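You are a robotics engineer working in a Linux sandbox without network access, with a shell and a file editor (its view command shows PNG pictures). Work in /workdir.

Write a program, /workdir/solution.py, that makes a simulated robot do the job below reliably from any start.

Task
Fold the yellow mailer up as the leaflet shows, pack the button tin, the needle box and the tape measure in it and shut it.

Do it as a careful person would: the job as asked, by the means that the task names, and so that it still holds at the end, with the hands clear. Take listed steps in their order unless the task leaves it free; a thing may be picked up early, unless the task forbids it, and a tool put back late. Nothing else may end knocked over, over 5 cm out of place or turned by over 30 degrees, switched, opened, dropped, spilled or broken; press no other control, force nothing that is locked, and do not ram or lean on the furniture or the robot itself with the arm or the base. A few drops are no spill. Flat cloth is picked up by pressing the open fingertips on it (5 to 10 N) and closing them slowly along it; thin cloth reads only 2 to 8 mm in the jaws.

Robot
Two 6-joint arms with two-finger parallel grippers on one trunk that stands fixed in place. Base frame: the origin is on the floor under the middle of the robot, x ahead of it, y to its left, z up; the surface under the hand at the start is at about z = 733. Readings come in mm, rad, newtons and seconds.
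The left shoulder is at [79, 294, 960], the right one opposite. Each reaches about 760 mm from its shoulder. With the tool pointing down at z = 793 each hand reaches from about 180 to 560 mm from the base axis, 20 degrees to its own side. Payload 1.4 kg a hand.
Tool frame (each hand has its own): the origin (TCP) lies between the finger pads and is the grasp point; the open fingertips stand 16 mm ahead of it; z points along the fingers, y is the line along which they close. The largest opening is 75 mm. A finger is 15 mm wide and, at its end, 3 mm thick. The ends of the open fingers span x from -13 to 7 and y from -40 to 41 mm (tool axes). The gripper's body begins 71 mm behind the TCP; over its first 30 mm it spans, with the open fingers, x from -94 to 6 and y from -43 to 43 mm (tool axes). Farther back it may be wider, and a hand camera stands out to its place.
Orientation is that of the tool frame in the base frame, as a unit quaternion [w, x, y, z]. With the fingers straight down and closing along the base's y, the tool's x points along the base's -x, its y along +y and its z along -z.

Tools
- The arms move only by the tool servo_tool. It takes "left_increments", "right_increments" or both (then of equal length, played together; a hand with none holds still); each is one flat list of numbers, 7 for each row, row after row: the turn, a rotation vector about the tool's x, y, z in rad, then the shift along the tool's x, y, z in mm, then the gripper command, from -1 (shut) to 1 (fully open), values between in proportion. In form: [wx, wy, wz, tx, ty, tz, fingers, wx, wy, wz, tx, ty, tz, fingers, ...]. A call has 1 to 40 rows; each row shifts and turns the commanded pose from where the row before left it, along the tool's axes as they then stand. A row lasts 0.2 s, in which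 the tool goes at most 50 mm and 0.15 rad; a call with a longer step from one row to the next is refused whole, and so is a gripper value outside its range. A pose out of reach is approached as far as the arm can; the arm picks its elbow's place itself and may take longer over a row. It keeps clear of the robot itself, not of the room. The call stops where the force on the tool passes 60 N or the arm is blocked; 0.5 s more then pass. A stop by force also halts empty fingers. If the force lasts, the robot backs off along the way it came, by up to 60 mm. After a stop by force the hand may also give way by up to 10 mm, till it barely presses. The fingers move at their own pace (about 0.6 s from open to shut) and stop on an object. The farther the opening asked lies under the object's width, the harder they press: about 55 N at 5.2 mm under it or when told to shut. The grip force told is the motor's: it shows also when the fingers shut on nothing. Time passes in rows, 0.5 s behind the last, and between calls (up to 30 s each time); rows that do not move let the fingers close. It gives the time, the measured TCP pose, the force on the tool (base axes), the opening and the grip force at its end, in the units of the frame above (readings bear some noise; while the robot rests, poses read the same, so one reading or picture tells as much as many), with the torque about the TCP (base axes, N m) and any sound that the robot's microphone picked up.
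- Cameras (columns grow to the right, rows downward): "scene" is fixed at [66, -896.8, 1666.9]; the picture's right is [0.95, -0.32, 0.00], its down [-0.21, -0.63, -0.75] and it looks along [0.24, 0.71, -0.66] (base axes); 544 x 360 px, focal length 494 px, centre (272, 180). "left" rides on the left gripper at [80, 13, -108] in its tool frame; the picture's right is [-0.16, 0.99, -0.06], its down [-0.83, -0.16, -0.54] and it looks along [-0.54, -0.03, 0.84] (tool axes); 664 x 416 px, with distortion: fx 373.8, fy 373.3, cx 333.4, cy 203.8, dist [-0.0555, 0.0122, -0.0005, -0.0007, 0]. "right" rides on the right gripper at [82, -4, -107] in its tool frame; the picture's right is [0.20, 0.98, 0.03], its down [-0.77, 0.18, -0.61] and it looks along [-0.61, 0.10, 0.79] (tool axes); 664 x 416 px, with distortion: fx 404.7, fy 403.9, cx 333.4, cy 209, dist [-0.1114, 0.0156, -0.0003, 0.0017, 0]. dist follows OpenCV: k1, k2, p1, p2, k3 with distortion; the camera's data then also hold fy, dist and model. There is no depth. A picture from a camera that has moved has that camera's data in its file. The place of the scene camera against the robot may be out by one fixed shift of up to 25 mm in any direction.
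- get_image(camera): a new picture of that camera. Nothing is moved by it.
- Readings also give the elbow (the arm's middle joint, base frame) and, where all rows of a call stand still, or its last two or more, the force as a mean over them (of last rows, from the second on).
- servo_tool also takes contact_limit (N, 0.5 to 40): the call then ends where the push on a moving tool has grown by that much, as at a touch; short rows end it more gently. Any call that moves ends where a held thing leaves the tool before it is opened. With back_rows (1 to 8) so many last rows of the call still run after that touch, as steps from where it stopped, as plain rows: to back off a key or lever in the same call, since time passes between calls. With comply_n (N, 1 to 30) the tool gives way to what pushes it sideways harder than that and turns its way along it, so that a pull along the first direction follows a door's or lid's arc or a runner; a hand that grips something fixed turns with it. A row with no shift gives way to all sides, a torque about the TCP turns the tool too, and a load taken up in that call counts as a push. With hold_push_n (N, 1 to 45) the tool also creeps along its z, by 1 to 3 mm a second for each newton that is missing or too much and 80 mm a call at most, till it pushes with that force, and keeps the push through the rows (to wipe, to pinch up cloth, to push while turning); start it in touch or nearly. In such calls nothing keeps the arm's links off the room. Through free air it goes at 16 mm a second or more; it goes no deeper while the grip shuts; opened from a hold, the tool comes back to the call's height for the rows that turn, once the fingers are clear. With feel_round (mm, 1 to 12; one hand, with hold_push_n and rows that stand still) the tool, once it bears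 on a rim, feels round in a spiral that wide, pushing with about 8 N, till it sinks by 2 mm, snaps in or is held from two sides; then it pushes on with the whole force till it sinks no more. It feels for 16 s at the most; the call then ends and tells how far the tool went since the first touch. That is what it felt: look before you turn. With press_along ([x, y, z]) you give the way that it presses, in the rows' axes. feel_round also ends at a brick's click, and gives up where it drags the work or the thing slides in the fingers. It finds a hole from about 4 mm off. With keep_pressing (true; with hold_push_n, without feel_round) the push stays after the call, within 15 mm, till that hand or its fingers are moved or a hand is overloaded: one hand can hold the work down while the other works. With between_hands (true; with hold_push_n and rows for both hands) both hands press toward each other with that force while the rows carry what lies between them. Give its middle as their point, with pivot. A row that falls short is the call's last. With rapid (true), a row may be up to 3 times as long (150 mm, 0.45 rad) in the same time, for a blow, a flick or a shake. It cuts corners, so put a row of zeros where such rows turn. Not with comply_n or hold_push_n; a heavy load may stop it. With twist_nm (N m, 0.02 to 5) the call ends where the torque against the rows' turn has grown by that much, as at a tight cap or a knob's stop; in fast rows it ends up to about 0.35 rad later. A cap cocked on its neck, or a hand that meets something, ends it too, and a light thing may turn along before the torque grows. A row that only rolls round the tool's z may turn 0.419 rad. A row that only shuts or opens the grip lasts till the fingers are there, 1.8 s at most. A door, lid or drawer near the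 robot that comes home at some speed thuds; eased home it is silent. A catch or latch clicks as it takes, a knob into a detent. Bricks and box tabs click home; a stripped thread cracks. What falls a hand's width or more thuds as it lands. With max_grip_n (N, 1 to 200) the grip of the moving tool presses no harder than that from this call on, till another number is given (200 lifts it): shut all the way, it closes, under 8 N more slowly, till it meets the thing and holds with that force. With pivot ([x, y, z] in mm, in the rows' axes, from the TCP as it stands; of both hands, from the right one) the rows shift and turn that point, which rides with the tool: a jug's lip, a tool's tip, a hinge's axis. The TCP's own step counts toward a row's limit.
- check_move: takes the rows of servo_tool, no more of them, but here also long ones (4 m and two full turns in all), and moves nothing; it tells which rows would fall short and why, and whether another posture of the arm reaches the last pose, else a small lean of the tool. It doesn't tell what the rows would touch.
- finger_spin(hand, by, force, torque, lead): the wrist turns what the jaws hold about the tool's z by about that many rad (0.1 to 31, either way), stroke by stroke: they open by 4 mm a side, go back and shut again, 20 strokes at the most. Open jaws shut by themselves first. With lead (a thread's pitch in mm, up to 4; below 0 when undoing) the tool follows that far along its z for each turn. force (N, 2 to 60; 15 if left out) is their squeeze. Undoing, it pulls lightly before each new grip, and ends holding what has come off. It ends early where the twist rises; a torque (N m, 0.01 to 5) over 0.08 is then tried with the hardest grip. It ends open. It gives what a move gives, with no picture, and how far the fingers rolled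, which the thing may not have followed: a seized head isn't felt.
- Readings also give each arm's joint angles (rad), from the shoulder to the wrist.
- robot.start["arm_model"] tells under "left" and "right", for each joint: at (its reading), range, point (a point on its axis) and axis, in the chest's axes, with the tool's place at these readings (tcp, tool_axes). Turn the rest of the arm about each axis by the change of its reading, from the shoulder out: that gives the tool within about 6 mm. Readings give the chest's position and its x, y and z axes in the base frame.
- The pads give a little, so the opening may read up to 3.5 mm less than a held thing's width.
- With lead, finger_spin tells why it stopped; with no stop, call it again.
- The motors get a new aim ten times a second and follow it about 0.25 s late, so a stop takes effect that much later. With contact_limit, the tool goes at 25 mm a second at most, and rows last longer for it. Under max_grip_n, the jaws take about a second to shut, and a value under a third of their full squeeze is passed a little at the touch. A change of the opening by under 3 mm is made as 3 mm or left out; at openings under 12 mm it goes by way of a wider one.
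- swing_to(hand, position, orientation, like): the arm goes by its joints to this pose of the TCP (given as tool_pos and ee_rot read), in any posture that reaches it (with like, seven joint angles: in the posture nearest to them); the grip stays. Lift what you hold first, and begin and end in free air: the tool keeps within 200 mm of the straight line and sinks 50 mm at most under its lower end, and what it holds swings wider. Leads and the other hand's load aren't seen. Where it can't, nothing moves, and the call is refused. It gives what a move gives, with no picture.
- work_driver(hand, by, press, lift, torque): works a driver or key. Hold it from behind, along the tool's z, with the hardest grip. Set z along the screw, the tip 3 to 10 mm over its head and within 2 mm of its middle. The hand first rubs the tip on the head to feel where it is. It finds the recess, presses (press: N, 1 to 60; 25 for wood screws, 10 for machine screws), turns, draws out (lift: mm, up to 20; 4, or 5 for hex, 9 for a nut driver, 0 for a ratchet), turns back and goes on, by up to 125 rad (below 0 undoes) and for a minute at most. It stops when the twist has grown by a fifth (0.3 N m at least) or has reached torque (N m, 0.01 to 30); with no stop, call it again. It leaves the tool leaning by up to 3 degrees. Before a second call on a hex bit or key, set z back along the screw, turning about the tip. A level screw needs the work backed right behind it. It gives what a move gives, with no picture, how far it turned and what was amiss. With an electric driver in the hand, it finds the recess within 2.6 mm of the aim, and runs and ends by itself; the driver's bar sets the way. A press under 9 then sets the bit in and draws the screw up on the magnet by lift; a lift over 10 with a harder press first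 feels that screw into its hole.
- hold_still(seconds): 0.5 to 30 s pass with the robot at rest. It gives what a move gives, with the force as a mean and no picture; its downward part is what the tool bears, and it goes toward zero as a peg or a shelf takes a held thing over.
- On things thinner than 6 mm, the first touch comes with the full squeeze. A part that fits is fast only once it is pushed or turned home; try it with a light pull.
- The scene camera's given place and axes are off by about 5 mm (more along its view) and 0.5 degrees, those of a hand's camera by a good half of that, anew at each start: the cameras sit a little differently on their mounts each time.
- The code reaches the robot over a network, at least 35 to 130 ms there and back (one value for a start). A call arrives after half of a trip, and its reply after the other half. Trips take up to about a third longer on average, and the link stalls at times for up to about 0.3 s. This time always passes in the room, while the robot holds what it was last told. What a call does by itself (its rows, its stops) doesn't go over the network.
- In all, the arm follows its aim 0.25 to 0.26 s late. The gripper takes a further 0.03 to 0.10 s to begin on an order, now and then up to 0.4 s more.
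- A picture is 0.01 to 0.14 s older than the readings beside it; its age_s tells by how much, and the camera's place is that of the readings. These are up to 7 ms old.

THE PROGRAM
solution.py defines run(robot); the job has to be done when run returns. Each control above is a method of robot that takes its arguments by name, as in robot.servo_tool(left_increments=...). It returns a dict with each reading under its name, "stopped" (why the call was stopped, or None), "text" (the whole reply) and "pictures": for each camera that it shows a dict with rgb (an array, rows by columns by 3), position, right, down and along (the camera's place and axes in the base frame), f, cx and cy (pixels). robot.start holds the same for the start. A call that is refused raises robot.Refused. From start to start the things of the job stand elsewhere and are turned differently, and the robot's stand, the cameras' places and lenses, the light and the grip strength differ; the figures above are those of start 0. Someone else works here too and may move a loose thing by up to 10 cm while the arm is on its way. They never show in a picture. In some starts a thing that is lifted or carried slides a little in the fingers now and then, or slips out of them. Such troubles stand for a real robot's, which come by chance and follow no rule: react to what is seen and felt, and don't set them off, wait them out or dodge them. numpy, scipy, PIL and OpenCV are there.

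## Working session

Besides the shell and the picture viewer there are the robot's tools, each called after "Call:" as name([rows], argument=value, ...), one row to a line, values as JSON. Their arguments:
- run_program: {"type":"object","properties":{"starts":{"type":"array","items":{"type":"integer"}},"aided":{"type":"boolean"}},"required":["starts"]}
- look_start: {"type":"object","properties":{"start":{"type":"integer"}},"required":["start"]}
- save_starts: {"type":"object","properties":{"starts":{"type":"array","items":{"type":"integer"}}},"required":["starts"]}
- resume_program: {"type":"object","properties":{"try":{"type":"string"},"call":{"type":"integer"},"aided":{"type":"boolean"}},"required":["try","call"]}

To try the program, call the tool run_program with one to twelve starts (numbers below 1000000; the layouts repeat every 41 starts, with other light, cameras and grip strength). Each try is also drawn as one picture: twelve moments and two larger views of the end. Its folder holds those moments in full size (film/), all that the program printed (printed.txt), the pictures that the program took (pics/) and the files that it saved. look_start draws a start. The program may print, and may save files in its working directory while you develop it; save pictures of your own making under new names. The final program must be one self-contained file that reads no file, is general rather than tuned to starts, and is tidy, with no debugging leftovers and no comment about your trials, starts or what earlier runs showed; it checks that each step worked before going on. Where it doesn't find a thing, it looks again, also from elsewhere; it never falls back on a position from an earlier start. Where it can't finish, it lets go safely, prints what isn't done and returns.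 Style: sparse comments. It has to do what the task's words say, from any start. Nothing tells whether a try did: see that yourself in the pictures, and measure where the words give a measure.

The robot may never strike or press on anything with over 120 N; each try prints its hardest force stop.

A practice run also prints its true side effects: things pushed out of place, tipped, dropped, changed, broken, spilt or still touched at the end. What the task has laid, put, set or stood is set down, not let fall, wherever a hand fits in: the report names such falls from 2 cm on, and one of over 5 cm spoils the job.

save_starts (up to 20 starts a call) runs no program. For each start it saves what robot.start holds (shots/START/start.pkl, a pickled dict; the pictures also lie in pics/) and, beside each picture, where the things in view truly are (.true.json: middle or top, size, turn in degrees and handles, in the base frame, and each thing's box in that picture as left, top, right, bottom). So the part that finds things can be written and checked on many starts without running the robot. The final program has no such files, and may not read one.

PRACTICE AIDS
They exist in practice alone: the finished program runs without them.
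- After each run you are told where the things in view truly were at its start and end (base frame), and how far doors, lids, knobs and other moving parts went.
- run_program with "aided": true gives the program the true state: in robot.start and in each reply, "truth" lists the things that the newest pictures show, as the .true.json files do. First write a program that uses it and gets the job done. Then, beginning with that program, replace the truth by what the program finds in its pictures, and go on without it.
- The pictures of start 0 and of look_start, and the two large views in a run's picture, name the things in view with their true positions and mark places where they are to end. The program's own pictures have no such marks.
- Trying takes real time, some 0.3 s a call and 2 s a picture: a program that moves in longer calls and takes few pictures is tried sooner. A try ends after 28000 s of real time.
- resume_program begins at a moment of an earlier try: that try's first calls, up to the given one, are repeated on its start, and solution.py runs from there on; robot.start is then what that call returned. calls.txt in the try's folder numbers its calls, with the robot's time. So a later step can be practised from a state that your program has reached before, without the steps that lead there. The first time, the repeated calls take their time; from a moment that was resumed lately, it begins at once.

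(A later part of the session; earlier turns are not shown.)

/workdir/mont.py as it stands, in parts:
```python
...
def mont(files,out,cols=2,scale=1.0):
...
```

```bash
cd /workdir; cat src/lid.py src/job.py
```

```text
BEND = 107
FLAPS = {'lid': (-2, 96), 'tuck': (45, 95)}


def spot(panel, p, lid=0, tuck=0, wing=0):
    R, t = fold({'back': 90, 'lid': lid, 'tuck': tuck, 'right wing': wing})[panel]
    return R @ p + t, R


class Lid(Pack):
    """Folds the lid's wings and tuck in, and shuts it. The tuck's spring against the front wall keeps it shut."""

    def tuck_grip(self, s, tilt, lid, tuck, push=(0, 0, 0), gap=0, out=0):
        p, _ = spot('tuck', vec(58 + 0.77 * out, 248 + 0.64 * out, 0), lid, tuck)
        return self.pose(s, p, rx(lid + tuck) @ stance(0, 180, tilt), gap, push=rx(lid) @ push)

    def take_tuck(self, s, tilt, force):
        flaps = max(0, self.box['lid']), max(0, self.box['tuck'])
        self.go({s: [self.tuck_grip(s, 53, *flaps, gap=40, out=65), self.tuck_grip(s, tilt, *flaps, gap=40)]})
        if not 0.8 < self.grip(s) < 7:
            raise Trouble('the tuck is not in the fingers')
        self.box['lid'] = 0
        self.go({s: [self.tuck_grip(s, tilt, 0, flaps[1], -push * UP) for push in (0, force)]}, 50)

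    def fold_wing(self, s):
        def pinch(a, gap=0, out=0):
            p, _ = spot('right wing', vec(113 + out, 192 + 0.8 * out, 0), wing=a)
            return self.pose(s, p, (-a, 180 - a, 52), gap)

        def astride(x, gap, force=0, z=122):
            return self.pose(s, (x, 65, z), (0, 180, 55), gap, (0, 1, 0), (-force, 0, 0))

        def braced(force):
            return self.aim(-s).moved(push=self.way(s, force, 0, -7))

        wing, squeeze = HAND[s] + ' wing', 27
        self.posts = BESIDE_LID
        self.centre_tray({wing: (0, 120), 'lid': (-2, 40)})
        self.take_tuck(-s, 53, 7)
        for _ in range(4):
            start = self.box[wing]
            if start < 50:
                self.go({s: [pinch(start, 40, 55), pinch(start, 40)]})
                if 0.8 < self.grip(s) < 7:
                    self.go({s: [pinch(a) for a in np.linspace(start, 115, 8)]})
                    self.rig.wait(3)
                    self.go({s: [pinch(a) for a in (100, 85, 70)]})
                    start = 65
                self.let_go(s)
            if start >= 50:
                self.go({s: [astride(150, 40, z=166), astride(118, 39)]})
                self.go({s: [astride(104, 38, 1), astride(92, 37, 3), astride(55, 35, 3), astride(45, squeeze, 1)],
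                         -s: [braced(force) for force in (1, 3, 3, 1)]}, 40)
                self.rig.wait(5)
                self.go({s: [astride(48, 48), astride(55, 70), astride(120, 70), astride(150, 70, z=166)],
                         -s: braced(0)}, 70)
            self.park(s)
            self.look([s], {wing: (0, 120)})
            if self.box[wing] > 81:
                return self.let_go(-s)
            if self.box[wing] > 68:
                squeeze = max(14, squeeze - (88 - self.box[wing]))
        raise Trouble('the %s does not stay in' % wing)

    def crease_tuck(self, s):
        """The hand cannot turn far enough by itself, so the mailer rocks back a little for the rest."""
        def twist(a, force):
            lean = rx(-max(0, 0.55 * (a - 58)))
            self.go({s: self.swung(self.tuck_grip(s, 32, 0, a), (0, 60, 0), lean, lean @ (0, force, -4)),
                     -s: self.swung(self.on_front(-s), (0, 60, 0), lean, lean @ (0, -force, 0))}, 50)

        for _ in range(4):
            self.centre_tray({'lid': (-2, 40), 'tuck': (0, 90)})
            if self.box['tuck'] > 48:
                return
            self.take_tuck(s, 32, 2)
            self.clamp_front(-s, 0)
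            for a in np.linspace(self.box['tuck'] + 15, 98, 7):
                twist(a, 1.4 + a / 150)
            self.rig.wait(8)
            twist(80, 1.3)
            twist(57, 0)
            self.let_go(s)
            self.let_go(-s)
            self.box['tuck'] = 55
        raise Trouble('the tuck does not stay folded')

    def on_ridge(self, s, lid, tuck):
        """One fingertip on the tuck and the other on the lid, astride the crease between them."""
        p = spot('tuck', vec(0, 261, -1.5), lid, tuck)[0]
        _, y, z = spot('lid', vec(0, 193, -1.5), lid)[0] - p
        lean = rx(np.clip(np.degrees(np.arctan2(z, y)), 0, 30))
        return self.pose(s, p + 2 * UP, lean @ stance(0, 180, 35), min(np.hypot(y, z), 46), (0, -1, 0))

    def on_lid(self, s, lid, lean=0, gap=66, force=0):
        p = spot('lid', vec(0, 193, -1.5), lid)[0]
        return self.pose(s, p + 2 * UP, rx(lean) @ stance(0, 180, 35), gap, (0, 1, 0), (0, 0, -force))

    def behind(self, s, x=0, off=0):
        return self.pose(s, (x, 66.5 + off, 42 + x / 5), (-80, 188, 62))

    def tuck_in(self, s, bend):
        """This hand bends the tuck in and lowers the lid, while the other backs the mailer."""
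        def steer(*stages):
            stages = np.array([(self.box['lid'], self.box['tuck']), *stages])
            steps = [step for a, b in zip(stages, stages[1:])
                     for step in np.linspace(a, b, 2 + int(abs((b - a) / (3, 5)).max()))[1:]]
            self.rig.follow({HAND[s]: [self.on_ridge(s, *step) for step in steps], HAND[-s]: [self.behind(-s)]})
            self.box.update(lid=steps[-1][0], tuck=steps[-1][1])

        self.box['tuck'] = np.clip(self.box['tuck'], 54, 0.57 * bend)
        lid, ajar, entry = max(0, self.box['lid']), max(53, self.box['lid'] + 2), self.behind(-s, 125, 14)
        near = self.on_ridge(s, lid, self.box['tuck'])
        self.go({-s: [*self.rig.detour(HAND[-s], entry), self.behind(-s, 0, 12), self.behind(-s, 0, 1)]})
        self.go({s: [*self.rig.detour(HAND[s], near.moved(self.way(s, 120, 0, 22))), near.moved(22 * UP)]})
        self.go({s: near.moved(5 * UP)}, 60)
        self.rig.settle(*HANDS)
        steer((min(lid + 15, ajar), 78), (np.clip(lid + 28, 40, ajar), 88), (ajar, bend))
        steer((66, bend - 6), (72, bend - 11))
        self.go({s: [self.on_lid(s, 74, 16, 48, 3), self.on_lid(s, 77, 5, force=3)], -s: self.behind(-s)}, 20)
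        self.look(HAND, {'lid': (60, 90), 'tuck': (45, 105)})
        return self.box['tuck'] > 85

    def press_lid(self, s):
        self.go({s: [self.on_lid(s, 88, force=4), self.on_lid(s, 90, force=14)]}, 40, rest=3)
        self.rig.wait(6)
        self.go({s: [self.on_lid(s, 88), self.on_lid(s, 88).moved(50 * UP)]}, 60)
        self.box.update(lid=90, tuck=90)

    def lid_is_down(self):
        """Looks along the top of the mailer from both sides."""
        self.go({s: self.rig.detour(HAND[s], self.pose(s, (125, -25, 85), (0, 180, 50), 75)) for s in HAND})
        self.look(HAND, FLAPS)
        self.park(*HAND)
        return self.box['lid'] > 85.5

    def shut(self, s):
        for n in range(5):
            self.centre_tray(FLAPS)
            if self.box['lid'] > 80 and self.lid_is_down():
                return
            if self.box['lid'] > 66:
                self.go({s: [self.on_lid(s, 66).moved(self.way(s, x, 0, 25)) for x in (120, 0)]})
                self.press_lid(s)
                continue
            # A tuck that is bent farther than it must be loses its spring.
            if self.tuck_in(s, BEND + 4 * n):
                self.press_lid(s)
            else:
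                self.go({s: self.on_lid(s, 77).moved(90 * UP)}, 60)
            self.go({s: self.aim(s).moved(self.way(s, 120, 0, 0)), -s: [self.behind(-s, 0, 12), self.behind(-s, 125, 14)]})
        raise Trouble('the lid does not stay shut')


class Job(Lid):
    def steps(self):
        return [('finding everything', self.survey), ('squaring the blank up', self.square_up),
                ('measuring the blank', self.study),
                *((HAND[s] + ' back ear', self.crease_back_ear, s) for s in HAND), ('back wall', self.raise_back, -1),
                ('creasing the front wall', self.start_front, -1), ('front wall', self.raise_front, 1),
                *((HAND[s] + ' front ear', self.sweep_front_ear, s) for s in HAND),
                *((HAND[s] + ' side wall', self.fold_side, s) for s in HAND),
                *(('packing the ' + name, self.pack, name) for name in LAYOUT),
                *((HAND[s] + ' lid wing', self.fold_wing, s) for s in HAND),
                ('tuck flap', self.crease_tuck, 1), ('shutting the lid', self.shut, 1)]

    def release(self):
        """Takes the load off both hands, then opens and withdraws each as far as it will go."""
        def relax(s):
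            self.go({s: self.at(s).moved(gap=self.aim(s).gap)}, rest=1)

        def back_off(s):
            self.let_go(s, self.at(s).gap + 16 if self.aim(s).gap == 0 and self.at(s).gap > 0.8 else 0)

        for action in (relax, back_off, self.park, self.park):
            for s in HAND:
                with suppress(Exception):
                    action(s)

    def perform(self, step, *args):
        self.rig.chest = CHEST
        for _ in range(3):
            try:
                step(*args)
                return True
            except Exception as why:
                print('trouble:', why)
                self.release()
        return False


def run(robot):
    job = Job(robot)
    steps = job.steps()
    for i, (_, *step) in enumerate(steps):
        if not job.perform(*step):
            return print('not done:', ', '.join(name for name, *_ in steps[i:]))
    print('the mailer is folded, packed and shut')
```

View /workdir/runs/162_start101/film.png

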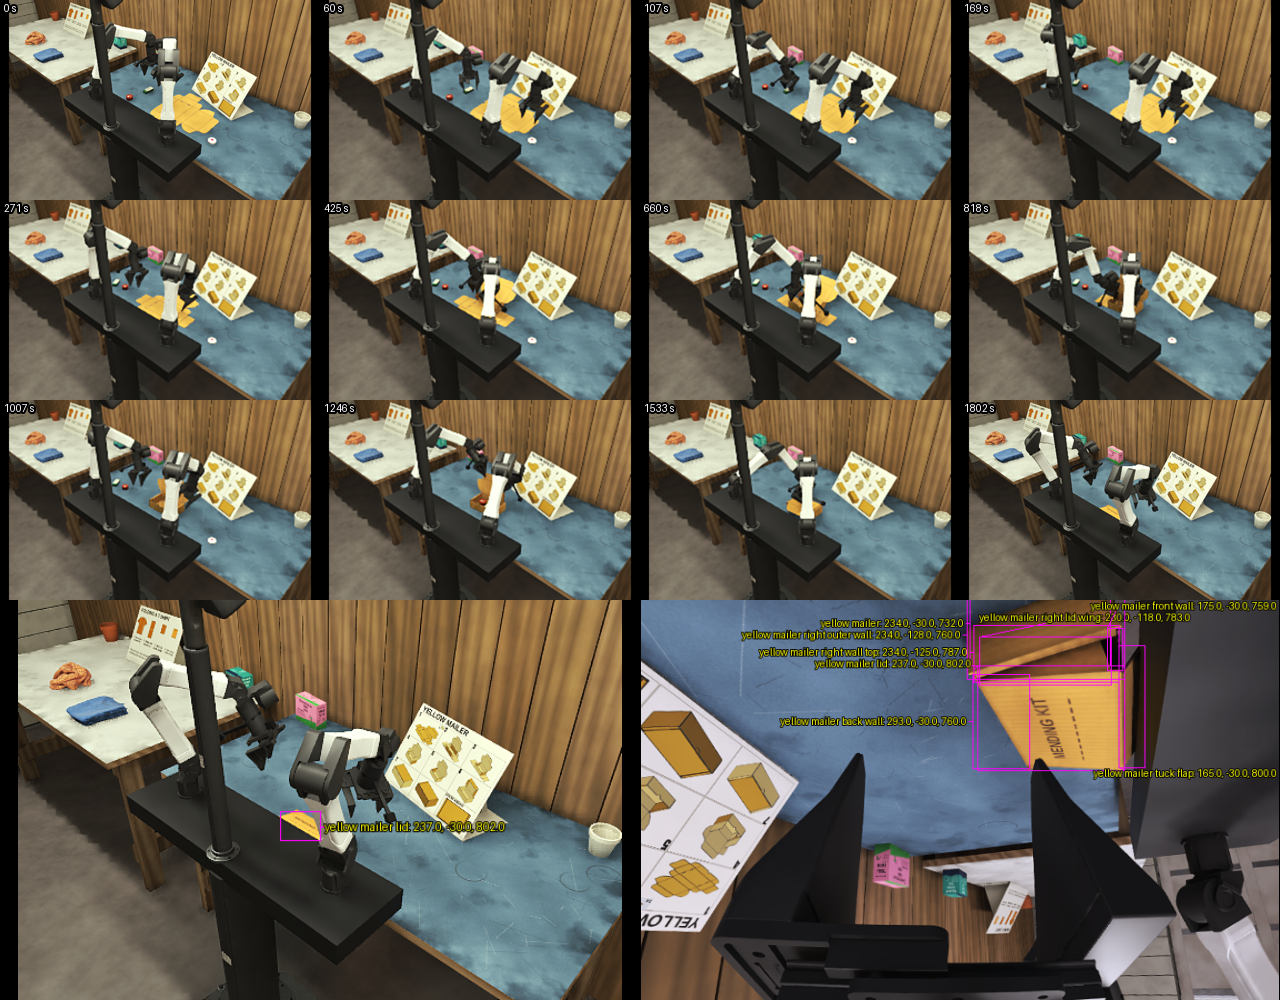

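```bash
cd /workdir; cat src/walls.py src/bench.py
```

```text
class Walls(Setup):
    """Folds the tray. A crease springs back by about a third, so each is bent well past where it is to stand."""

    def hold(self, s, x, y, axes, gap=0, push=(0, 0, -20)):
        self.lift(s)
        self.go({s: [self.pose(s, (x, y, z), axes, gap) for z in (93, 11)]})
        self.go({s: [self.pose(s, (x, y, 4), axes, gap, push=force) for force in ((0, 0, 0), push * UP, push)]}, 30)

    def crease_back_ear(self, s):
        ear, most = HAND[s] + ' back ear', 148

        def rim(x, z, push=(0, 0, 0), tilt=7, gap=60):
            R = rx(self.box['back'])
            return self.pose(s, vec(0, 59, 1.5) + R @ (x, 22, z - 1.5), (-90, 180, tilt), gap, (1, 0, 0), R @ push)

        def prying(a, force):
            (c, n), lift = cs(a), min(a / 25, 1)
            return rim(95 + 54 * c, 1 + 54 * n, (-force * c - lift * n, 0, lift * c - force * n))

        def face(a, force=0.0):
            (c, n), over = cs(a), np.clip((a - 70) / 50, 0, 1)
            return rim(95 + 36 * c + 1.5 * n, 1.5 + 36 * n - 1.5 * c, (-force * n, 0, force * c), 7 + 15 * over,
                       45 - 10 * over)

        self.find_mailer({ear: (0, 120)})
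        self.hold(-s, 28, 81 if self.box['back'] < 5 else 20, (0, 170, 33))
        for force in (6, 8, 4.5, 7, 9):
            self.go({s: rim(159, 70)})
            self.look([s], {ear: (0, 120)})
            if self.box[ear] < 25:
                self.go({s: rim(154, 8)})
                self.go({s: [rim(153, 0, (0, 0, -2)), rim(149, 0, (-2, 0, -4)), rim(149, 0, (-force, 0, -4))]}, 25)
                self.go({s: [prying(a, force) for a in np.linspace(0, 30, 5)]}, 50, rest=1)
                self.go({s: [rim(130, 28, (-2, 0, 0)), face(70, 2.2)]}, 50)
            else:
                self.go({s: [rim(164 - self.box[ear] / 5, 28), face(70)]}, 60)
            self.go({s: [face(a, 2.2) for a in np.linspace(90, most, 4)]}, 50)
            self.rig.wait(6)
            self.go({s: [face(110), face(80), face(80).moved(50 * UP), rim(159, 90)]}, 70)
            self.look([s], {ear: (0, 120)})
            if self.box[ear] > 85:
                return self.park(-s)
            if self.box[ear] > 50:
                most = min(170, most + (95 - self.box[ear]) / 0.7)
        raise Trouble('the %s does not stand up' % ear)

    def take_ear(self, s, r=19, out=None, lean=3):
        """Pinches a back ear, as a handle for the back wall."""
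        (c, n), t = cs(self.box['back']), out or 24 + self.box['back'] / 9
        for tilt in np.linspace(lean, max(lean, 3), 13):
            pinch = self.pose(s, (95, 59 + r * c - t * n, 1.5 + r * n + t * c), (-90, 90, tilt), 38)
            above = pinch.moved(self.way(s, 0, -self.box['back'] / 3, 60))
            if self.rig.reaches(HAND[s], above, pinch):
                break
        self.go({s: above})
        self.go({s: pinch})
        if not 0.8 < self.grip(s) < 7:
            raise Trouble('the back ear is not in the fingers')
        self.rig.carried[HAND[s]] = 1.1
        return self.aim(s)

    def dwell(self):
        self.rig.wait(5)
        if not self.rig.holds():
            raise Trouble('the back ear has slipped out of the fingers')

    def ready_back(self, least=0, ranges={}):
        """Finds the mailer; creases its back ears again if they have opened, and its back wall if that has sunk."""
        ranges = {**ranges, 'back': (0, 95), **{hand + ' back ear': (30, 120) for hand in HANDS}}
        self.find_mailer(ranges)
        for s in HAND:
            if self.box[HAND[s] + ' back ear'] < 78 and self.box[HAND[s] + ' outer'] < 25:
                self.crease_back_ear(s)
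                self.find_mailer(ranges)
        if max(self.box['back'], 0) < least:
            self.raise_back(-1)
            self.find_mailer(ranges)

    def raise_back(self, s):
        self.ready_back()
        for n in range(7):
            if self.box['back'] > min(39.5, 45 - 2.5 * n):
                return self.park(-s)
            if self.box['back'] > 21 and self.box['x'] < 328:
                self.park(-s)
                self.advance(345)
            if not self.aim(-s).push.any():
                self.hold(-s, 15, 8, (0, 175, 33))
            start, pinch = self.box['back'], self.take_ear(s)
            way = [self.swung(pinch, (0, 59, 1.5), rx(a), rx(start + a) @ vec(0, -0.8, 0.5) * min(a / 5, 4))
                   for a in np.linspace(0, 50, 11)]
            with suppress(Trouble):
                self.go({s: [pose for pose in way if self.rig.reaches(HAND[s], pose)]}, 60)
            self.dwell()
            self.go({s: [self.swung(pinch, (0, 59, 1.5), rx(a)) for a in (35, 17)]}, 60)
            self.let_go(s)
            self.park(s)
            self.look([s], {'back': (0, 90)})
        raise Trouble('the back wall does not stand up')

    def advance(self, x):
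        """Carries the mailer ahead by both back ears, to make room between it and the robot."""
        goal = self.berth(x)
        if goal['x'] - self.box['x'] > 8 or abs(self.box['yaw'] + 90) > 12:
            pinches = {s: self.take_ear(s) for s in HAND}
            shift, twist = origin(goal) - origin(self.box), rz(-90 - self.box['yaw'])
            self.go({s: self.swung(pinch, (0, 0, 0), twist).moved(shift) for s, pinch in pinches.items()}, 40, rest=2)
            self.box = goal
            for s in HAND:
                self.let_go(s)
            self.find_mailer({'back': (10, 90)})

    def start_front(self, s):
        """Holds the front wall down and tips the rest up, so that a finger fits under the wall afterwards."""
        for _ in range(3):
            self.ready_back(30, {'front': (0, 60)})
            if self.box['front'] > 11:
                return
            self.advance(max(WORK + 30, self.table.front + 110))
            self.hold(-s, 10, -90, (0, 170, 33))
            pinch = self.take_ear(s)
            self.go({s: [self.swung(pinch, (0, -59, 1.5), rx(a), rx(a) @ vec(0, -0.4, 0.9) * min(a / 8, 2.3))
                         for a in np.linspace(0, 50, 8)]}, 70)
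            self.dwell()
            self.go({s: [self.swung(pinch, (0, -59, 1.5), rx(a)) for a in (35, 20)]}, 60)
            self.lift(-s, 70)
            self.go({s: pinch}, 60)
            self.let_go(s)
        raise Trouble('the front wall stays flat')

    def raise_front(self, s):
        def face(a, r=44):
            c, n = cs(a)
            for tilt in range(38, 26, -1):
                axes = 0, np.interp(a, (50, 110), (90, 115)), tilt
                pose = self.pose(s, (22, -59 - r * c - 4 * n, 1.5 + r * n - 4 * c), axes)
                if self.rig.crowding(HAND[s], self.rig.joints(HAND[s], pose)[0], 0) < 14:
                    break
            return pose, self.way(s, 0, n, c)

        most = 154
        self.find_mailer({'front': (0, 100)})
        for n in range(4):
            start = self.box['front']
            under = max(8, start - 25)
            self.go({s: [face(under, 62)[0].moved(90 * UP), face(under, 62)[0], face(under + 1, 48)[0]]})
            self.hold(-s, 0, 37, (0, 180, 42), 32, (0, -3, -26))
            self.rig.bear(HAND[s], [face(a) for a in np.linspace(start, most, 8)], 2)
            self.rig.wait(6)
            self.go({s: [face(a)[0] for a in (110, 85, 60)]}, 60)
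            self.park(s)
            self.find_mailer({'front': (0, 110), 'back': (10, 90)})
            # A wall that leans out lifts its ears, and the side walls then don't close over them.
            if self.box['front'] > 84 - n:
                return
            if self.box['front'] > 50:
                most = min(163, most + (87 - self.box['front']) / 0.6)
        raise Trouble('the front wall does not stand up')

    def on_front(self, s, z=25, gap=0, force=0):
        return self.pose(s, (49 + 0.3 * (z - 25), -60.5, z), (0, 180, 34), gap, push=(0, 0, -force))

    def clamp_front(self, s, force):
        self.lift(s)
        self.go({s: [self.on_front(s, 100, 44), self.on_front(s, 25, 44)]})
        if not 0.8 < self.grip(s) < 7:
            raise Trouble('the front wall is not in the fingers')
        self.go({s: self.on_front(s, force=force)})

    def centre_tray(self, ranges={}):
        """Finds the tray, and brings it back before the robot by its front wall if it has strayed."""
        for _ in range(3):
            fit = self.find_mailer(ranges)
            goal = self.berth(max(WORK, self.table.front + 72))
            if self.box['lid'] > 14 or (abs(origin(goal) - origin(self.box)).max() < 13 and abs(self.box['yaw'] + 90) < 5):
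                return fit
            s = 1 if self.box['yaw'] + 90 + self.box['y'] / 3 < 0 else -1
            self.clamp_front(s, 0)
            self.box = goal
            self.go({s: self.on_front(s)}, 60, rest=1)
            self.rig.settle(HAND[s], within=3)
            self.let_go(s)
        return self.find_mailer(ranges)

    def sweep_front_ear(self, s):
        def face(a, force=0.0):
            c, n = cs(a)
            return self.pose(s, (95 + 27 * c + 7 * n, -59.5 + 27 * n - 7 * c, 36), (np.clip(a - 185, -150, -95), 0, 0),
                             push=(-force * n, force * c, 0))

        ear, most = HAND[s] + ' front ear', 139
        self.centre_tray({'front': (50, 110), ear: (-35, 120)})
        self.clamp_front(-s, 18)
        for _ in range(4):
            self.look([s], {'front': (70, 100)})
            start = self.box[ear]
            self.go({s: [face(start - 25).moved(60 * UP), face(start - 25)]})
            self.go({s: [face(a, min((a - start) / 20, 2.5)) for a in np.linspace(start, most, 8)]}, 60)
            self.rig.wait(6)
            self.go({s: [face(110), face(70), face(70).moved(50 * UP)]}, 70)
            self.park(s)
            self.look([s], {ear: (-35, 130)})
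            if self.box[ear] > 83:
                return self.let_go(-s)
            if self.box[ear] > 50:
                most = min(165, most + (90 - self.box[ear]) / 0.7)
        raise Trouble('the %s does not stay in' % ear)


HAND = {1: 'right', -1: 'left'}
WORK = 405
OVERVIEW = [((140, -90, 170), (-90, 0, 0), 75), ((260, -40, 300), (-160, 40, 20), 0), ((410, -60, 290), (-180, 130, 20), 0),
            ((420, -190, 290), (-50, 20, 20), 0), ((350, -110, 300), (10, 60, 30), 0), ((230, -20, 300), (0, 100, 10), 75)]
OVER_TRAY = [((170, -88, 150), (-90, 180, 15), 75)]
BESIDE_LID = [((190, -58, 195), (-30, 150, 29), 75), ((190, -58, 122), (-30, 150, 42), 75)]
STUDY = [((120, -50, 120), (0, 100, 38), 75), ((110, -40, 190), (-20, 130, 35), 0), ((120, 40, 200), (-10, 180, 35), 75),
         ((80, 40, 120), (0, 175, 25), 0), ((140, 20, 110), (-45, 0, 0), 75), ((200, 0, 110), (-60, 160, 30), 0),
         ((70, 60, 100), (-90, 180, 35), 75), ((150, 60, 100), (-90, 180, 10), 0), ((115, -40, 110), (-90, 90, 27), 75),
         ((130, 20, 170), (-110, 75, 30), 0), ((110, -60, 120), (-135, 0, 0), 75), ((130, -20, 130), (-90, 90, 15), 0)]


def wrap(deg):
    return (deg + 180) % 360 - 180


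def cs(deg):
    return np.cos(np.radians(deg)), np.sin(np.radians(deg))


def homeward(s, p):
    """The bearing from a place to this side's shoulder."""
    return np.degrees(np.arctan2(-300 * s - p[1], 60 - p[0]))


class Bench:
    """The mailer and the hands about it. A side is 1 for the right hand and -1 for the left. Poses are given for
    the right hand, in the mailer's frame (x to its right, y toward its lid), and mirrored for the left."""

    def __init__(self, robot):
        self.rig = Rig(robot)
        self.sight = Sight(self.rig)
        self.box = dict(x=WORK, y=0, z=730, yaw=-90, **dict.fromkeys(CREASES, 0.0))
        self.table, self.things, self.posts = None, {}, OVER_TRAY

    def way(self, s, *v):
        return rz(self.box['yaw']) @ (vec(s, 1, 1) * v)

    def pose(self, s, p, axes, gap=0, pad=(0, 0, 0), push=(0, 0, 0)):
        """With pad, p is the place of the fingertip that lies on that side."""
        R = stance(*axes) if isinstance(axes, tuple) else axes
        R = rz(self.box['yaw']) @ (vec(s, 1, 1)[:, None] * R * vec(1, s, 1))
        shift = R[:, 1] * np.sign(R[:, 1] @ self.way(s, *pad)) * gap / 2
        return Pose(origin(self.box) + self.way(s, *p) - shift, R, gap, self.way(s, *push))

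    def fixed(self, s, p, axes, gap):
        """A pose about the middle of the work place, wherever the mailer lies."""
        pose, R = self.pose(s, p, axes, gap), rz(-90 - self.box['yaw'])
        return Pose(vec(WORK, 0, self.box['z']) + R @ (pose.p - origin(self.box)), R @ pose.R, gap)

    def swung(self, pose, pivot, R, push=(0, 0, 0)):
        M = rz(self.box['yaw'])
        pivot, R = origin(self.box) + M @ pivot, M @ R @ M.T
        return Pose(pivot + R @ (pose.p - pivot), R @ pose.R, pose.gap, M @ push)

    def aim(self, s):
        return self.rig.aim[HAND[s]]

    def at(self, s):
        return self.rig.at(HAND[s])

    def go(self, ways, speed=120.0, rest=0, **options):
        self.rig.go({HAND[s]: way for s, way in ways.items()}, speed, rest, **options)

    def grip(self, s, gap=0, force=200):
        for _ in range(4):
            before = self.at(s).gap
            self.rig.play({HAND[s]: [self.aim(s).moved(gap=gap)] * 4}, max_grip_n=force)
            if force > 50 or abs(self.at(s).gap - before) < 0.5:
                break
        return self.at(s).gap

    def grip_lightly(self, s, width):
        """Tries ever narrower openings till the thing is felt, since a force limit is passed at the touch."""
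        enough = 1.9
        for gap in np.arange(width + 4.2, width - 7, -0.3):
            self.rig.play({HAND[s]: [self.aim(s).moved(gap=gap + more) for more in (4.5, 4.5, 0)]}, max_grip_n=200)
            force = self.rig.last[HAND[s] + '_grasp_force']
            if force > enough:
                break
            # The first touch reads high, as it also shifts the thing.
            if force > 0.3:
                enough = 1.2
        return self.at(s).gap

    def loosen(self, s, gap):
        self.grip(s, gap, 4.5)
        self.grip(s, gap)

    def lift(self, s, z=100):
        aim = self.aim(s)
        if aim.push.any() or aim.p[2] < self.box['z'] + z - 1:
            tops = [aim.moved(rz(homeward(s, aim.p)) @ vec(back, 0, max(0, self.box['z'] + z - aim.p[2])))
                    for back in range(0, 70, 10)]
            self.go({s: [aim.moved(), next((top for top in tops if self.rig.reaches(HAND[s], top)), tops[0])]})

    def let_go(self, s, gap=30):
        self.rig.carried.pop(HAND[s], None)
        self.go({s: self.at(s).moved(gap=self.aim(s).gap)}, rest=2)
        free = self.aim(s).moved(gap=max(gap, self.aim(s).gap))
        self.go({s: [free, free, free.moved(-50 * free.R[:, 2])]}, max_grip_n=200)

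    def come_round(self, s):
        """Lifts a hand; from far behind the upright lid, it also comes back by the side."""
        self.lift(s)
        if self.box['back'] > 45 and self.aim(s).p[0] > self.box['x'] + 150:
            self.withdraw(s)

    def park(self, *sides, post=0):
        for s in sides:
            self.come_round(s)
        shift = np.clip(origin(self.box) - (WORK, 0, 0), (-70, -30, 0), (50, 30, 0))
        self.go({s: self.rig.detour(HAND[s], self.fixed(s, *self.posts[post]).moved(shift)) for s in sides}, 180)
        for s in sides:
            if HAND[s] in self.rig.adrift:
                self.rig.resync(HAND[s])

    def withdraw(self, s):
        self.lift(s)
        self.go({s: self.rig.detour(HAND[s], self.fixed(s, (370, -90, 150), (-90, 0, 0), 75))}, 180)

    def views(self, *sides):
        self.rig.wait(0.5)
        return [self.sight.view(HAND[s]) for s in sides]

    def tour(self, stops):
        views = []
        for s in HAND:
            self.come_round(s)
        for stop in stops:
            self.go({s: self.rig.detour(HAND[s], self.fixed(s, *stop)) for s in HAND}, 200)
            views += self.views(*HAND)
        return views

    def match(self, views, state, ranges, slack):
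        loose = {k: 1.0 if state[k] == 0 else 3.0 for k in CREASES}
        place = dict(x=slack, y=slack, yaw=slack / 2)
        state = search(views, state, ranges)
        rough = refine(views, state, {**place, **dict.fromkeys(ranges, 6.0)}, radii=(14, 10, 7, 5)).state
        return refine(views, search(views, rough, ranges), {**place, **loose, **dict.fromkeys(ranges, 6.0)},
                      radii=(7, 5, 3, 2.5))

    def look(self, sides, ranges={}, earlier=[]):
        """Updates the mailer's place, and the named creases within their ranges, from these hands' cameras."""
        views = earlier + self.views(*sides)
        fit = self.match(views, self.box, ranges, 4.0)
        for state in (self.box, fit.state) if fit.share < 0.72 else ():
            def moved(d):
                return {**state, **{k: self.box[k] + x for k, x in zip(PLACE, d * (1, 1, 0.6))}}
            shift = climb(lambda d: likeness(views, moved(d), 0), np.zeros(3), (16, 6, 2))
            fit = max(fit, self.match(views, moved(shift), ranges, 6.0), key=lambda f: f.met * f.share)
        if fit.share < 0.45 or fit.met < 25:
            raise Trouble('the mailer is not as expected')
        self.box.update({k: fit.state[k] for k in (*PLACE, *ranges)})
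        return fit

    def find_mailer(self, ranges={}):
        def look_round():
            views = []
            for post in range(1, len(self.posts)):
                self.park(*HAND, post=post)
                views += self.views(*HAND)
            self.park(*HAND)
            return self.look(HAND, ranges, views)

        try:
            return look_round()
        except Trouble:
            views = self.tour(OVERVIEW)
            self.box.update(find_blank(views, self.box)[1])
            self.box.update({k: v for k, v in self.match(views, self.box, ranges, 10).state.items() if k in PLACE})
            return look_round()

    def spares_mailer(self, pose):
        x, y, z = ((carry(frames(self.box), OWNER, EDGE) - pose.p) @ pose.R).T
        hand = (x < 10) & (x > np.maximum(z - 10, -100)) & (abs(y) < pose.gap / 2 + 6 - z / 3) & (abs(z + 100) < 100)
        return not (hand | (abs(np.c_[x - 55, y, z + 137]) < (55, 22, 22)).all(1)).any()
```

```bash
cd /workdir; cat src/rig.py; cat pw.py mont.py; ls runs/162_start101/pics | tail -60 | grep png | tr '\n' ' '
```

```text
TIP = vec(0, 0, 16)
CHEST = 166


class Trouble(Exception):
    pass


class Pose:
    """Where a hand's fingertips (midway between them) are, its axes, its opening and the force it exerts."""

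    def __init__(self, p, R, gap=0.0, push=(0, 0, 0)):
        self.p, self.R, self.gap, self.push = np.array(p, float), R, float(gap), np.array(push, float)

    def moved(self, d=(0, 0, 0), gap=None, push=(0, 0, 0)):
        return Pose(self.p + d, self.R, self.gap if gap is None else gap, push)

    def lowest(self):
        return self.p[2] - abs(self.R[2, :2]) @ (6, self.gap / 2)

    def toward(self, other, t):
        return Pose(self.p + t * (other.p - self.p), self.R @ turn(t * turn_of(self.R.T @ other.R)),
                    self.gap + t * (other.gap - self.gap), self.push + t * (other.push - self.push))


def stance(camera, toward=0.0, tilt=0.0):
    """Tool axes: upright with the camera at this bearing, then tilted to point toward a bearing."""
    return rz(toward) @ ry(-tilt) @ rz(camera + 180 - toward) @ DOWN


class Rig:
    """Moves both hands through true poses."""

    def __init__(self, robot):
        self.robot, self.last = robot, robot.start
        self.arm = {h: Arm(h) for h in HANDS}
        self.sent, self.aim, self.q, self.lead = {h: self.read(h) for h in HANDS}, {}, {}, {}
        self.clicks, self.carried, self.adrift, self.chest = 0, {}, set(), CHEST
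        for h in HANDS:
            self.adopt(h, self.last[h + '_opening'])

    def read(self, h):
        return np.array(self.last[h + '_tool_pos']), from_quat(self.last[h + '_ee_rot'])

    def angles(self, h):
        """The joint angles, with the flex under load that the motors don't see."""
        q = solve_arm(h, *self.read(h))[0]
        return q - FLEX * (solve_arm(h, *self.sent[h])[0] - self.lead[h] - q)

    def at(self, h):
        p, R = self.arm[h].true(self.angles(h))
        return Pose(p + R @ TIP, R, self.last[h + '_opening'])

    def holds(self):
        return all(self.last[h + '_opening'] > 0.75 * width and self.last[h + '_grasp_force'] > 0.35
                   for h, width in self.carried.items())

    def adopt(self, h, gap):
        self.lead[h] = np.zeros(6)
        self.q[h], self.aim[h] = self.angles(h), self.at(h).moved(gap=gap)

    def rebase(self, h):
        p, R = self.arm[h].true(self.q[h])
        self.aim[h] = Pose(p + R @ TIP, R, self.aim[h].gap)

    def joints(self, h, pose):
        return self.arm[h].joints(pose.p - pose.R @ TIP, pose.R)

    def crowding(self, h, q, gap):
        """How far the hand and forearm come into the space kept free before the robot's chest."""
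        solids = self.arm[h].solids(q, gap)
        corners = np.concatenate([*solids[:2], solids[2] + (16, 0, 0), solids[3], *solids[-2:]])
        return np.max(self.chest - corners[corners[:, 2] < 915, 0], initial=0)

    def reaches(self, h, *poses):
        for pose in poses:
            q, room = self.joints(h, pose)
            if room < 0.1 or self.crowding(h, q, pose.gap):
                return False
        return True

    def command(self, h, pose):
        q, room = self.joints(h, pose)
        if room < 0.005:
            raise Trouble('the %s hand cannot reach %s' % (h, pose.p.round()))
        # The command leads each joint by its friction.
        lead = self.lead[h]
        self.lead[h] = np.clip(lead + 3 * (q - self.q[h]), np.minimum(lead, -DRAG), np.maximum(lead, DRAG))
        self.lead[h] += (np.clip(self.lead[h], -DRAG, DRAG) - self.lead[h]) * np.minimum(1, 10 * abs(q - self.q[h]))
        P, A, p, R = chain(h, q)
        wind = np.cross(A, p + R @ TIP - P) @ pose.push / STIFFNESS
        self.aim[h], self.q[h] = pose, q
        return Pose(*chain(h, q + self.lead[h] + wind)[2:], pose.gap)

    def row(self, h, pose):
        """The step to a pose. It is rounded here, so that rounding on the way to the robot cannot add up."""
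        p, R = self.sent[h]
        spin, shift = np.round(turn_of(R.T @ pose.R), 3), np.round(R.T @ (pose.p - p), 1)
        self.sent[h] = p + R @ shift, R @ turn(spin)
        return [*spin, *shift, np.clip(pose.gap / 37.5 - 1, -1, 1)]

    def paced(self, orders):
        """The same orders, with steps put in where they lie more than a row apart."""
        steps = {h: [Pose(*self.sent[h])] for h in orders}
        for poses in zip(*orders.values()):
            legs = {h: (steps[h][-1], pose) for h, pose in zip(orders, poses)}
            n = int(max(max(np.linalg.norm(b.p - a.p) / 48, np.linalg.norm(turn_of(a.R.T @ b.R)) / 0.145)
                        for a, b in legs.values())) + 1
            for h, (a, b) in legs.items():
                steps[h] += [a.toward(b, (k + 1) / n).moved(gap=b.gap) for k in range(n)]
        return {h: poses[1:] for h, poses in steps.items()}

    def send(self, orders, options):
        """Plays the first of these orders; gives those that are left."""
        orders, sent, done = self.paced(orders), dict(self.sent), 40
        idle = {h: self.read(h) for h in HANDS if h not in orders}
        rows = {h + '_increments': [float(x) for pose in poses[:done] for x in self.row(h, pose)]
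                for h, poses in orders.items()}
        try:
            self.hear(self.robot.servo_tool(**rows, **options))
        except self.robot.Refused as why:
            self.sent = sent
            raise Trouble(str(why))
        stopped, short = self.last['stopped'], re.search(r'(left|right) hand out of reach.*?row\D*(\d+)', self.last['text'])
        if short and not stopped:
            for h, poses in orders.items():
                before, last = [Pose(*sent[h]), *poses][int(short[2]) - 1:][:2]
                end = before.toward(last, 0.5 if h == short[1] else 1)
                self.sent[h] = end.p, end.R
            self.adrift |= set(orders)
            if "robot's body" in self.last['text'] and np.linalg.norm(self.aim[short[1]].push) < 8:
                self.chest = CHEST + 15
            raise Trouble('the %s hand fell short' % short[1])
        if stopped:
            self.sent, self.adrift = {h: idle.get(h, self.read(h)) for h in HANDS}, set(HANDS)
            if not self.holds() or 'left the tool' not in stopped:
                raise Trouble('a move was cut short: %s' % stopped)
            # A stop also takes the push off the hand that holds the work.
            done = int(stopped.split('row')[1].split()[0])
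            count = max(map(len, orders.values()))
            orders = {h: orders.get(h, [Pose(*sent[h], self.aim[h].gap)] * count) for h in HANDS}
            orders = {h: poses + poses[-1:] for h, poses in orders.items()}
        return {h: poses[done:] for h, poses in orders.items()}

    def play(self, paths, **options):
        gaps = {h: self.aim[h].gap for h in HANDS}
        try:
            orders = {h: [self.command(h, pose) for pose in path] for h, path in paths.items()}
            while all(orders.values()):
                orders = self.send(orders, options)
        except Trouble:
            for h in self.adrift.union(paths):
                self.adopt(h, gaps[h] if h in self.carried or not gaps[h] else self.last[h + '_opening'])
            raise

    def resync(self, h):
        """After a stop the command is known only roughly. It lies midway between the rests reached from two sides."""
        self.adrift.discard(h)
        q, rests = solve_arm(h, *self.sent[h])[0], []
        for swing in (0.025, -0.025):
            self.send({h: [Pose(*chain(h, q + k * swing)[2:], self.aim[h].gap) for k in (1, 1, 0.5, 0, 0)]}, {})
            rests.append(solve_arm(h, *self.read(h))[0])
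        self.sent[h], self.lead[h] = chain(h, np.mean(rests, axis=0))[2:], DRAG.copy()

    def hear(self, reply):
        self.last = reply
        self.clicks += reply['text'].count('click')

    def picture(self, h):
        reply = self.robot.get_image(camera=h)
        self.clicks += reply['text'].count('click')
        return reply['pictures'][h]

    def wait(self, seconds):
        self.hear(self.robot.hold_still(seconds=seconds))

    def go(self, ways, speed=120.0, rest=0, **options):
        """Takes each named hand through its poses, in step with the other."""
        ways = {h: [w] if isinstance(w, Pose) else list(w) for h, w in ways.items()}
        paths = {h: [self.aim[h]] for h in ways}
        for i in range(max(map(len, ways.values()))):
            legs = {h: (paths[h][-1], w[min(i, len(w) - 1)]) for h, w in ways.items()}
            n = max(max(np.linalg.norm(b.p - a.p) / (0.2 * speed), np.linalg.norm(turn_of(a.R.T @ b.R)) / 0.125,
                        abs(b.gap - a.gap) / 25, np.linalg.norm(b.push - a.push) / 4, 1) for a, b in legs.values())
            n = int(np.ceil(n - 1e-6))
            for h, (a, b) in legs.items():
                paths[h] += [a.toward(b, (k + 1) / n) for k in range(n)]
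        self.play({h: p[1:] + p[-1:] * rest for h, p in paths.items()}, **options)

    def detour(self, h, goal):
        """Poses on the way along which the joints turn evenly to a goal."""
        end = self.joints(h, goal)[0]
        way = np.linspace(self.q[h], end, 2 + int(5 * abs(end - self.q[h]).max()))[1:-1]
        return [Pose(p + R @ TIP + (self.crowding(h, q, goal.gap), 0, 0), R, goal.gap)
                for q, (p, R) in zip(way, map(self.arm[h].true, way))] + [goal]

    def settle(self, *hands, within=0.8):
        """Trims the commands of hands in free air till they stand where they should."""
        for _ in range(4):
            off = [h for h in hands if np.linalg.norm(self.at(h).p - self.aim[h].p) > within]
            if not off:
                return
            for h in off:
                self.lead[h] = np.clip(self.lead[h] + self.q[h] - self.angles(h), -3 * DRAG, 3 * DRAG)
            self.play({h: [self.aim[h]] for h in off})

    def give(self, h, pose):
        """The matrix that tells how far (mm) the fingertips yield to a force."""
        P, A, p, R = chain(h, self.joints(h, pose)[0])
        levers = np.cross(A, p + R @ TIP - P)
        return levers.T / STIFFNESS @ levers

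    def bear(self, h, steps, force=0.0, most=12.0, speed=70.0):
        """Follows (pose, way) steps against a resistance, pushing along each way as hard as it takes."""
        for i, (pose, way) in enumerate(steps + steps[-1:] * 4):
            self.go({h: pose.moved(push=pose.push + force * way)}, speed)
            lag = (pose.p - self.at(h).p) @ way
            if i >= len(steps) - 1 and (abs(lag) < 1.2 or force >= most):
                break
            force = np.clip(force + lag / (way @ self.give(h, pose) @ way), 0, most)
        return force

    def follow(self, ways, most=11.0):
        """Keeps the fingertips to these poses, whichever way a light load pushes them."""
        push, count = {h: self.aim[h].push for h in ways}, max(map(len, ways.values()))
        for i in range(count + 4):
            self.go({h: way[min(i, len(way) - 1)].moved(push=push[h]) for h, way in ways.items()}, 40)
            lags = {h: self.aim[h].p - self.at(h).p for h in ways}
            if i >= count - 1 and max(map(np.linalg.norm, lags.values())) < 2:
                break
            for h, lag in lags.items():
                push[h] = push[h] + np.linalg.solve(self.give(h, self.aim[h]) + 0.5 * np.eye(3), lag)
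                push[h] *= most / max(most, np.linalg.norm(push[h]))
# pw.py cols scale RUN:call ... -> pics/m.png
import sys,glob
from mont import mont
def pic(run,n):
    run='runs/'+run
    calls=[int(l.split()[0]) for l in open(run+'/calls.txt') if 'get_image' in l];pics=sorted(glob.glob(run+'/pics/*.png'),key=lambda f:int(f.split('/')[-1].split('_')[0]))
    return dict(zip(calls[::-1],pics[::-1]))[int(n)]
mont([pic(*a.split(':')) for a in sys.argv[3:]],'pics/m.png',int(sys.argv[1]),float(sys.argv[2]))
import cv2,numpy as np,sys,glob
def mont(files,out,cols=2,scale=1.0):
    ims=[cv2.imread(f) for f in files]
    h=max(i.shape[0] for i in ims); w=max(i.shape[1] for i in ims)
    o=[]
    for f,i in zip(files,ims):
        c=np.zeros((h,w,3),np.uint8); c[:i.shape[0],:i.shape[1]]=i
        c=cv2.resize(c,None,fx=scale,fy=scale,interpolation=cv2.INTER_AREA if scale<1 else cv2.INTER_CUBIC)
        cv2.putText(c,f.split('/')[-1][:-4],(3,14),0,0.5,(0,0,0),3);cv2.putText(c,f.split('/')[-1][:-4],(3,14),0,0.5,(255,255,255),1)
        o.append(c)
    while len(o)%cols: o.append(o[0]*0)
    cv2.imwrite(out,np.vstack([np.hstack(o[i:i+cols]) for i in range(0,len(o),cols)]))
if __name__=='__main__':
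    mont(sys.argv[3:],'/workdir/pics/m.png',int(sys.argv[1]),float(sys.argv[2]))
814_left.png 817_right.png 820_right.png 821_left.png 824_right.png 825_left.png 843_right.png 848_right.png 849_left.png 852_right.png 853_left.png 870_left.png 876_right.png 877_left.png 880_right.png 881_left.png 905_right.png 906_left.png 909_right.png 910_left.png 913_right.png 914_left.png 917_right.png 918_left.png 965_right.png 966_left.png 972_right.png 973_left.png 976_right.png 977_left.png 
```

```bash
cd /workdir; cut -c1-150 runs/162_start101/calls.txt | awk '{print $1,$2,$3,$4,$5}' | tail -240 | grep -n get_image | awk '{printf "%s ", $0; if (NR%4==0) print ""}'; echo; ls runs/162_start101/pics/*.png | sed 's/.*\///' | sort -n | tail -40 | tr '\n' ' '; tail -3 runs/162_start101/calls.txt | cut -c1-300
```

```text
1:961 1494.3 s get_image  4:964 1496.7 s get_image  5:965 1496.8 s get_image  44:1004 1539.3 s get_image  
45:1005 1539.4 s get_image  51:1011 1553.9 s get_image  52:1012 1554.1 s get_image  55:1015 1556.5 s get_image  
56:1016 1556.6 s get_image  96:1056 1602.0 s get_image  97:1057 1602.1 s get_image  103:1063 1616.5 s get_image  
104:1064 1616.7 s get_image  107:1067 1619.0 s get_image  108:1068 1619.2 s get_image  111:1071 1634.1 s get_image  
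112:1072 1634.3 s get_image  171:1131 1703.4 s get_image  172:1132 1703.5 s get_image  175:1135 1705.9 s get_image  
176:1136 1706.0 s get_image  222:1182 1771.6 s get_image  223:1183 1771.8 s get_image  226:1186 1774.2 s get_image  
227:1187 1774.3 s get_image  
909_right.png 910_left.png 913_right.png 914_left.png 917_right.png 918_left.png 965_right.png 966_left.png 972_right.png 973_left.png 976_right.png 977_left.png 1016_right.png 1017_left.png 1023_right.png 1024_left.png 1027_right.png 1028_left.png 1068_right.png 1069_left.png 1075_right.png 1076_left.png 1079_right.png 1080_left.png 1120_right.png 1121_left.png 1128_right.png 1129_left.png 1132_right.png 1133_left.png 1136_right.png 1137_left.png 1197_right.png 1198_left.png 1201_right.png 1202_left.png 1248_right.png 1249_left.png 1252_right.png 1253_left.png 1198 1800.0 s servo_tool
1199 1800.8 s servo_tool
1200 1801.6 s servo_tool
```

```bash
cd /workdir; python3 - <<'E'
from mont import mont
d='runs/162_start101/pics/'
mont([d+f+'.png' for f in '909_right 917_right 918_left 965_right 966_left 976_right 1016_right 1017_left 1027_right 1068_right 1069_left 1079_right 1120_right 1121_left 1132_right 1201_right'.split()],'pics/m.png',4,0.7)
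E
```

```text
(no output)
```

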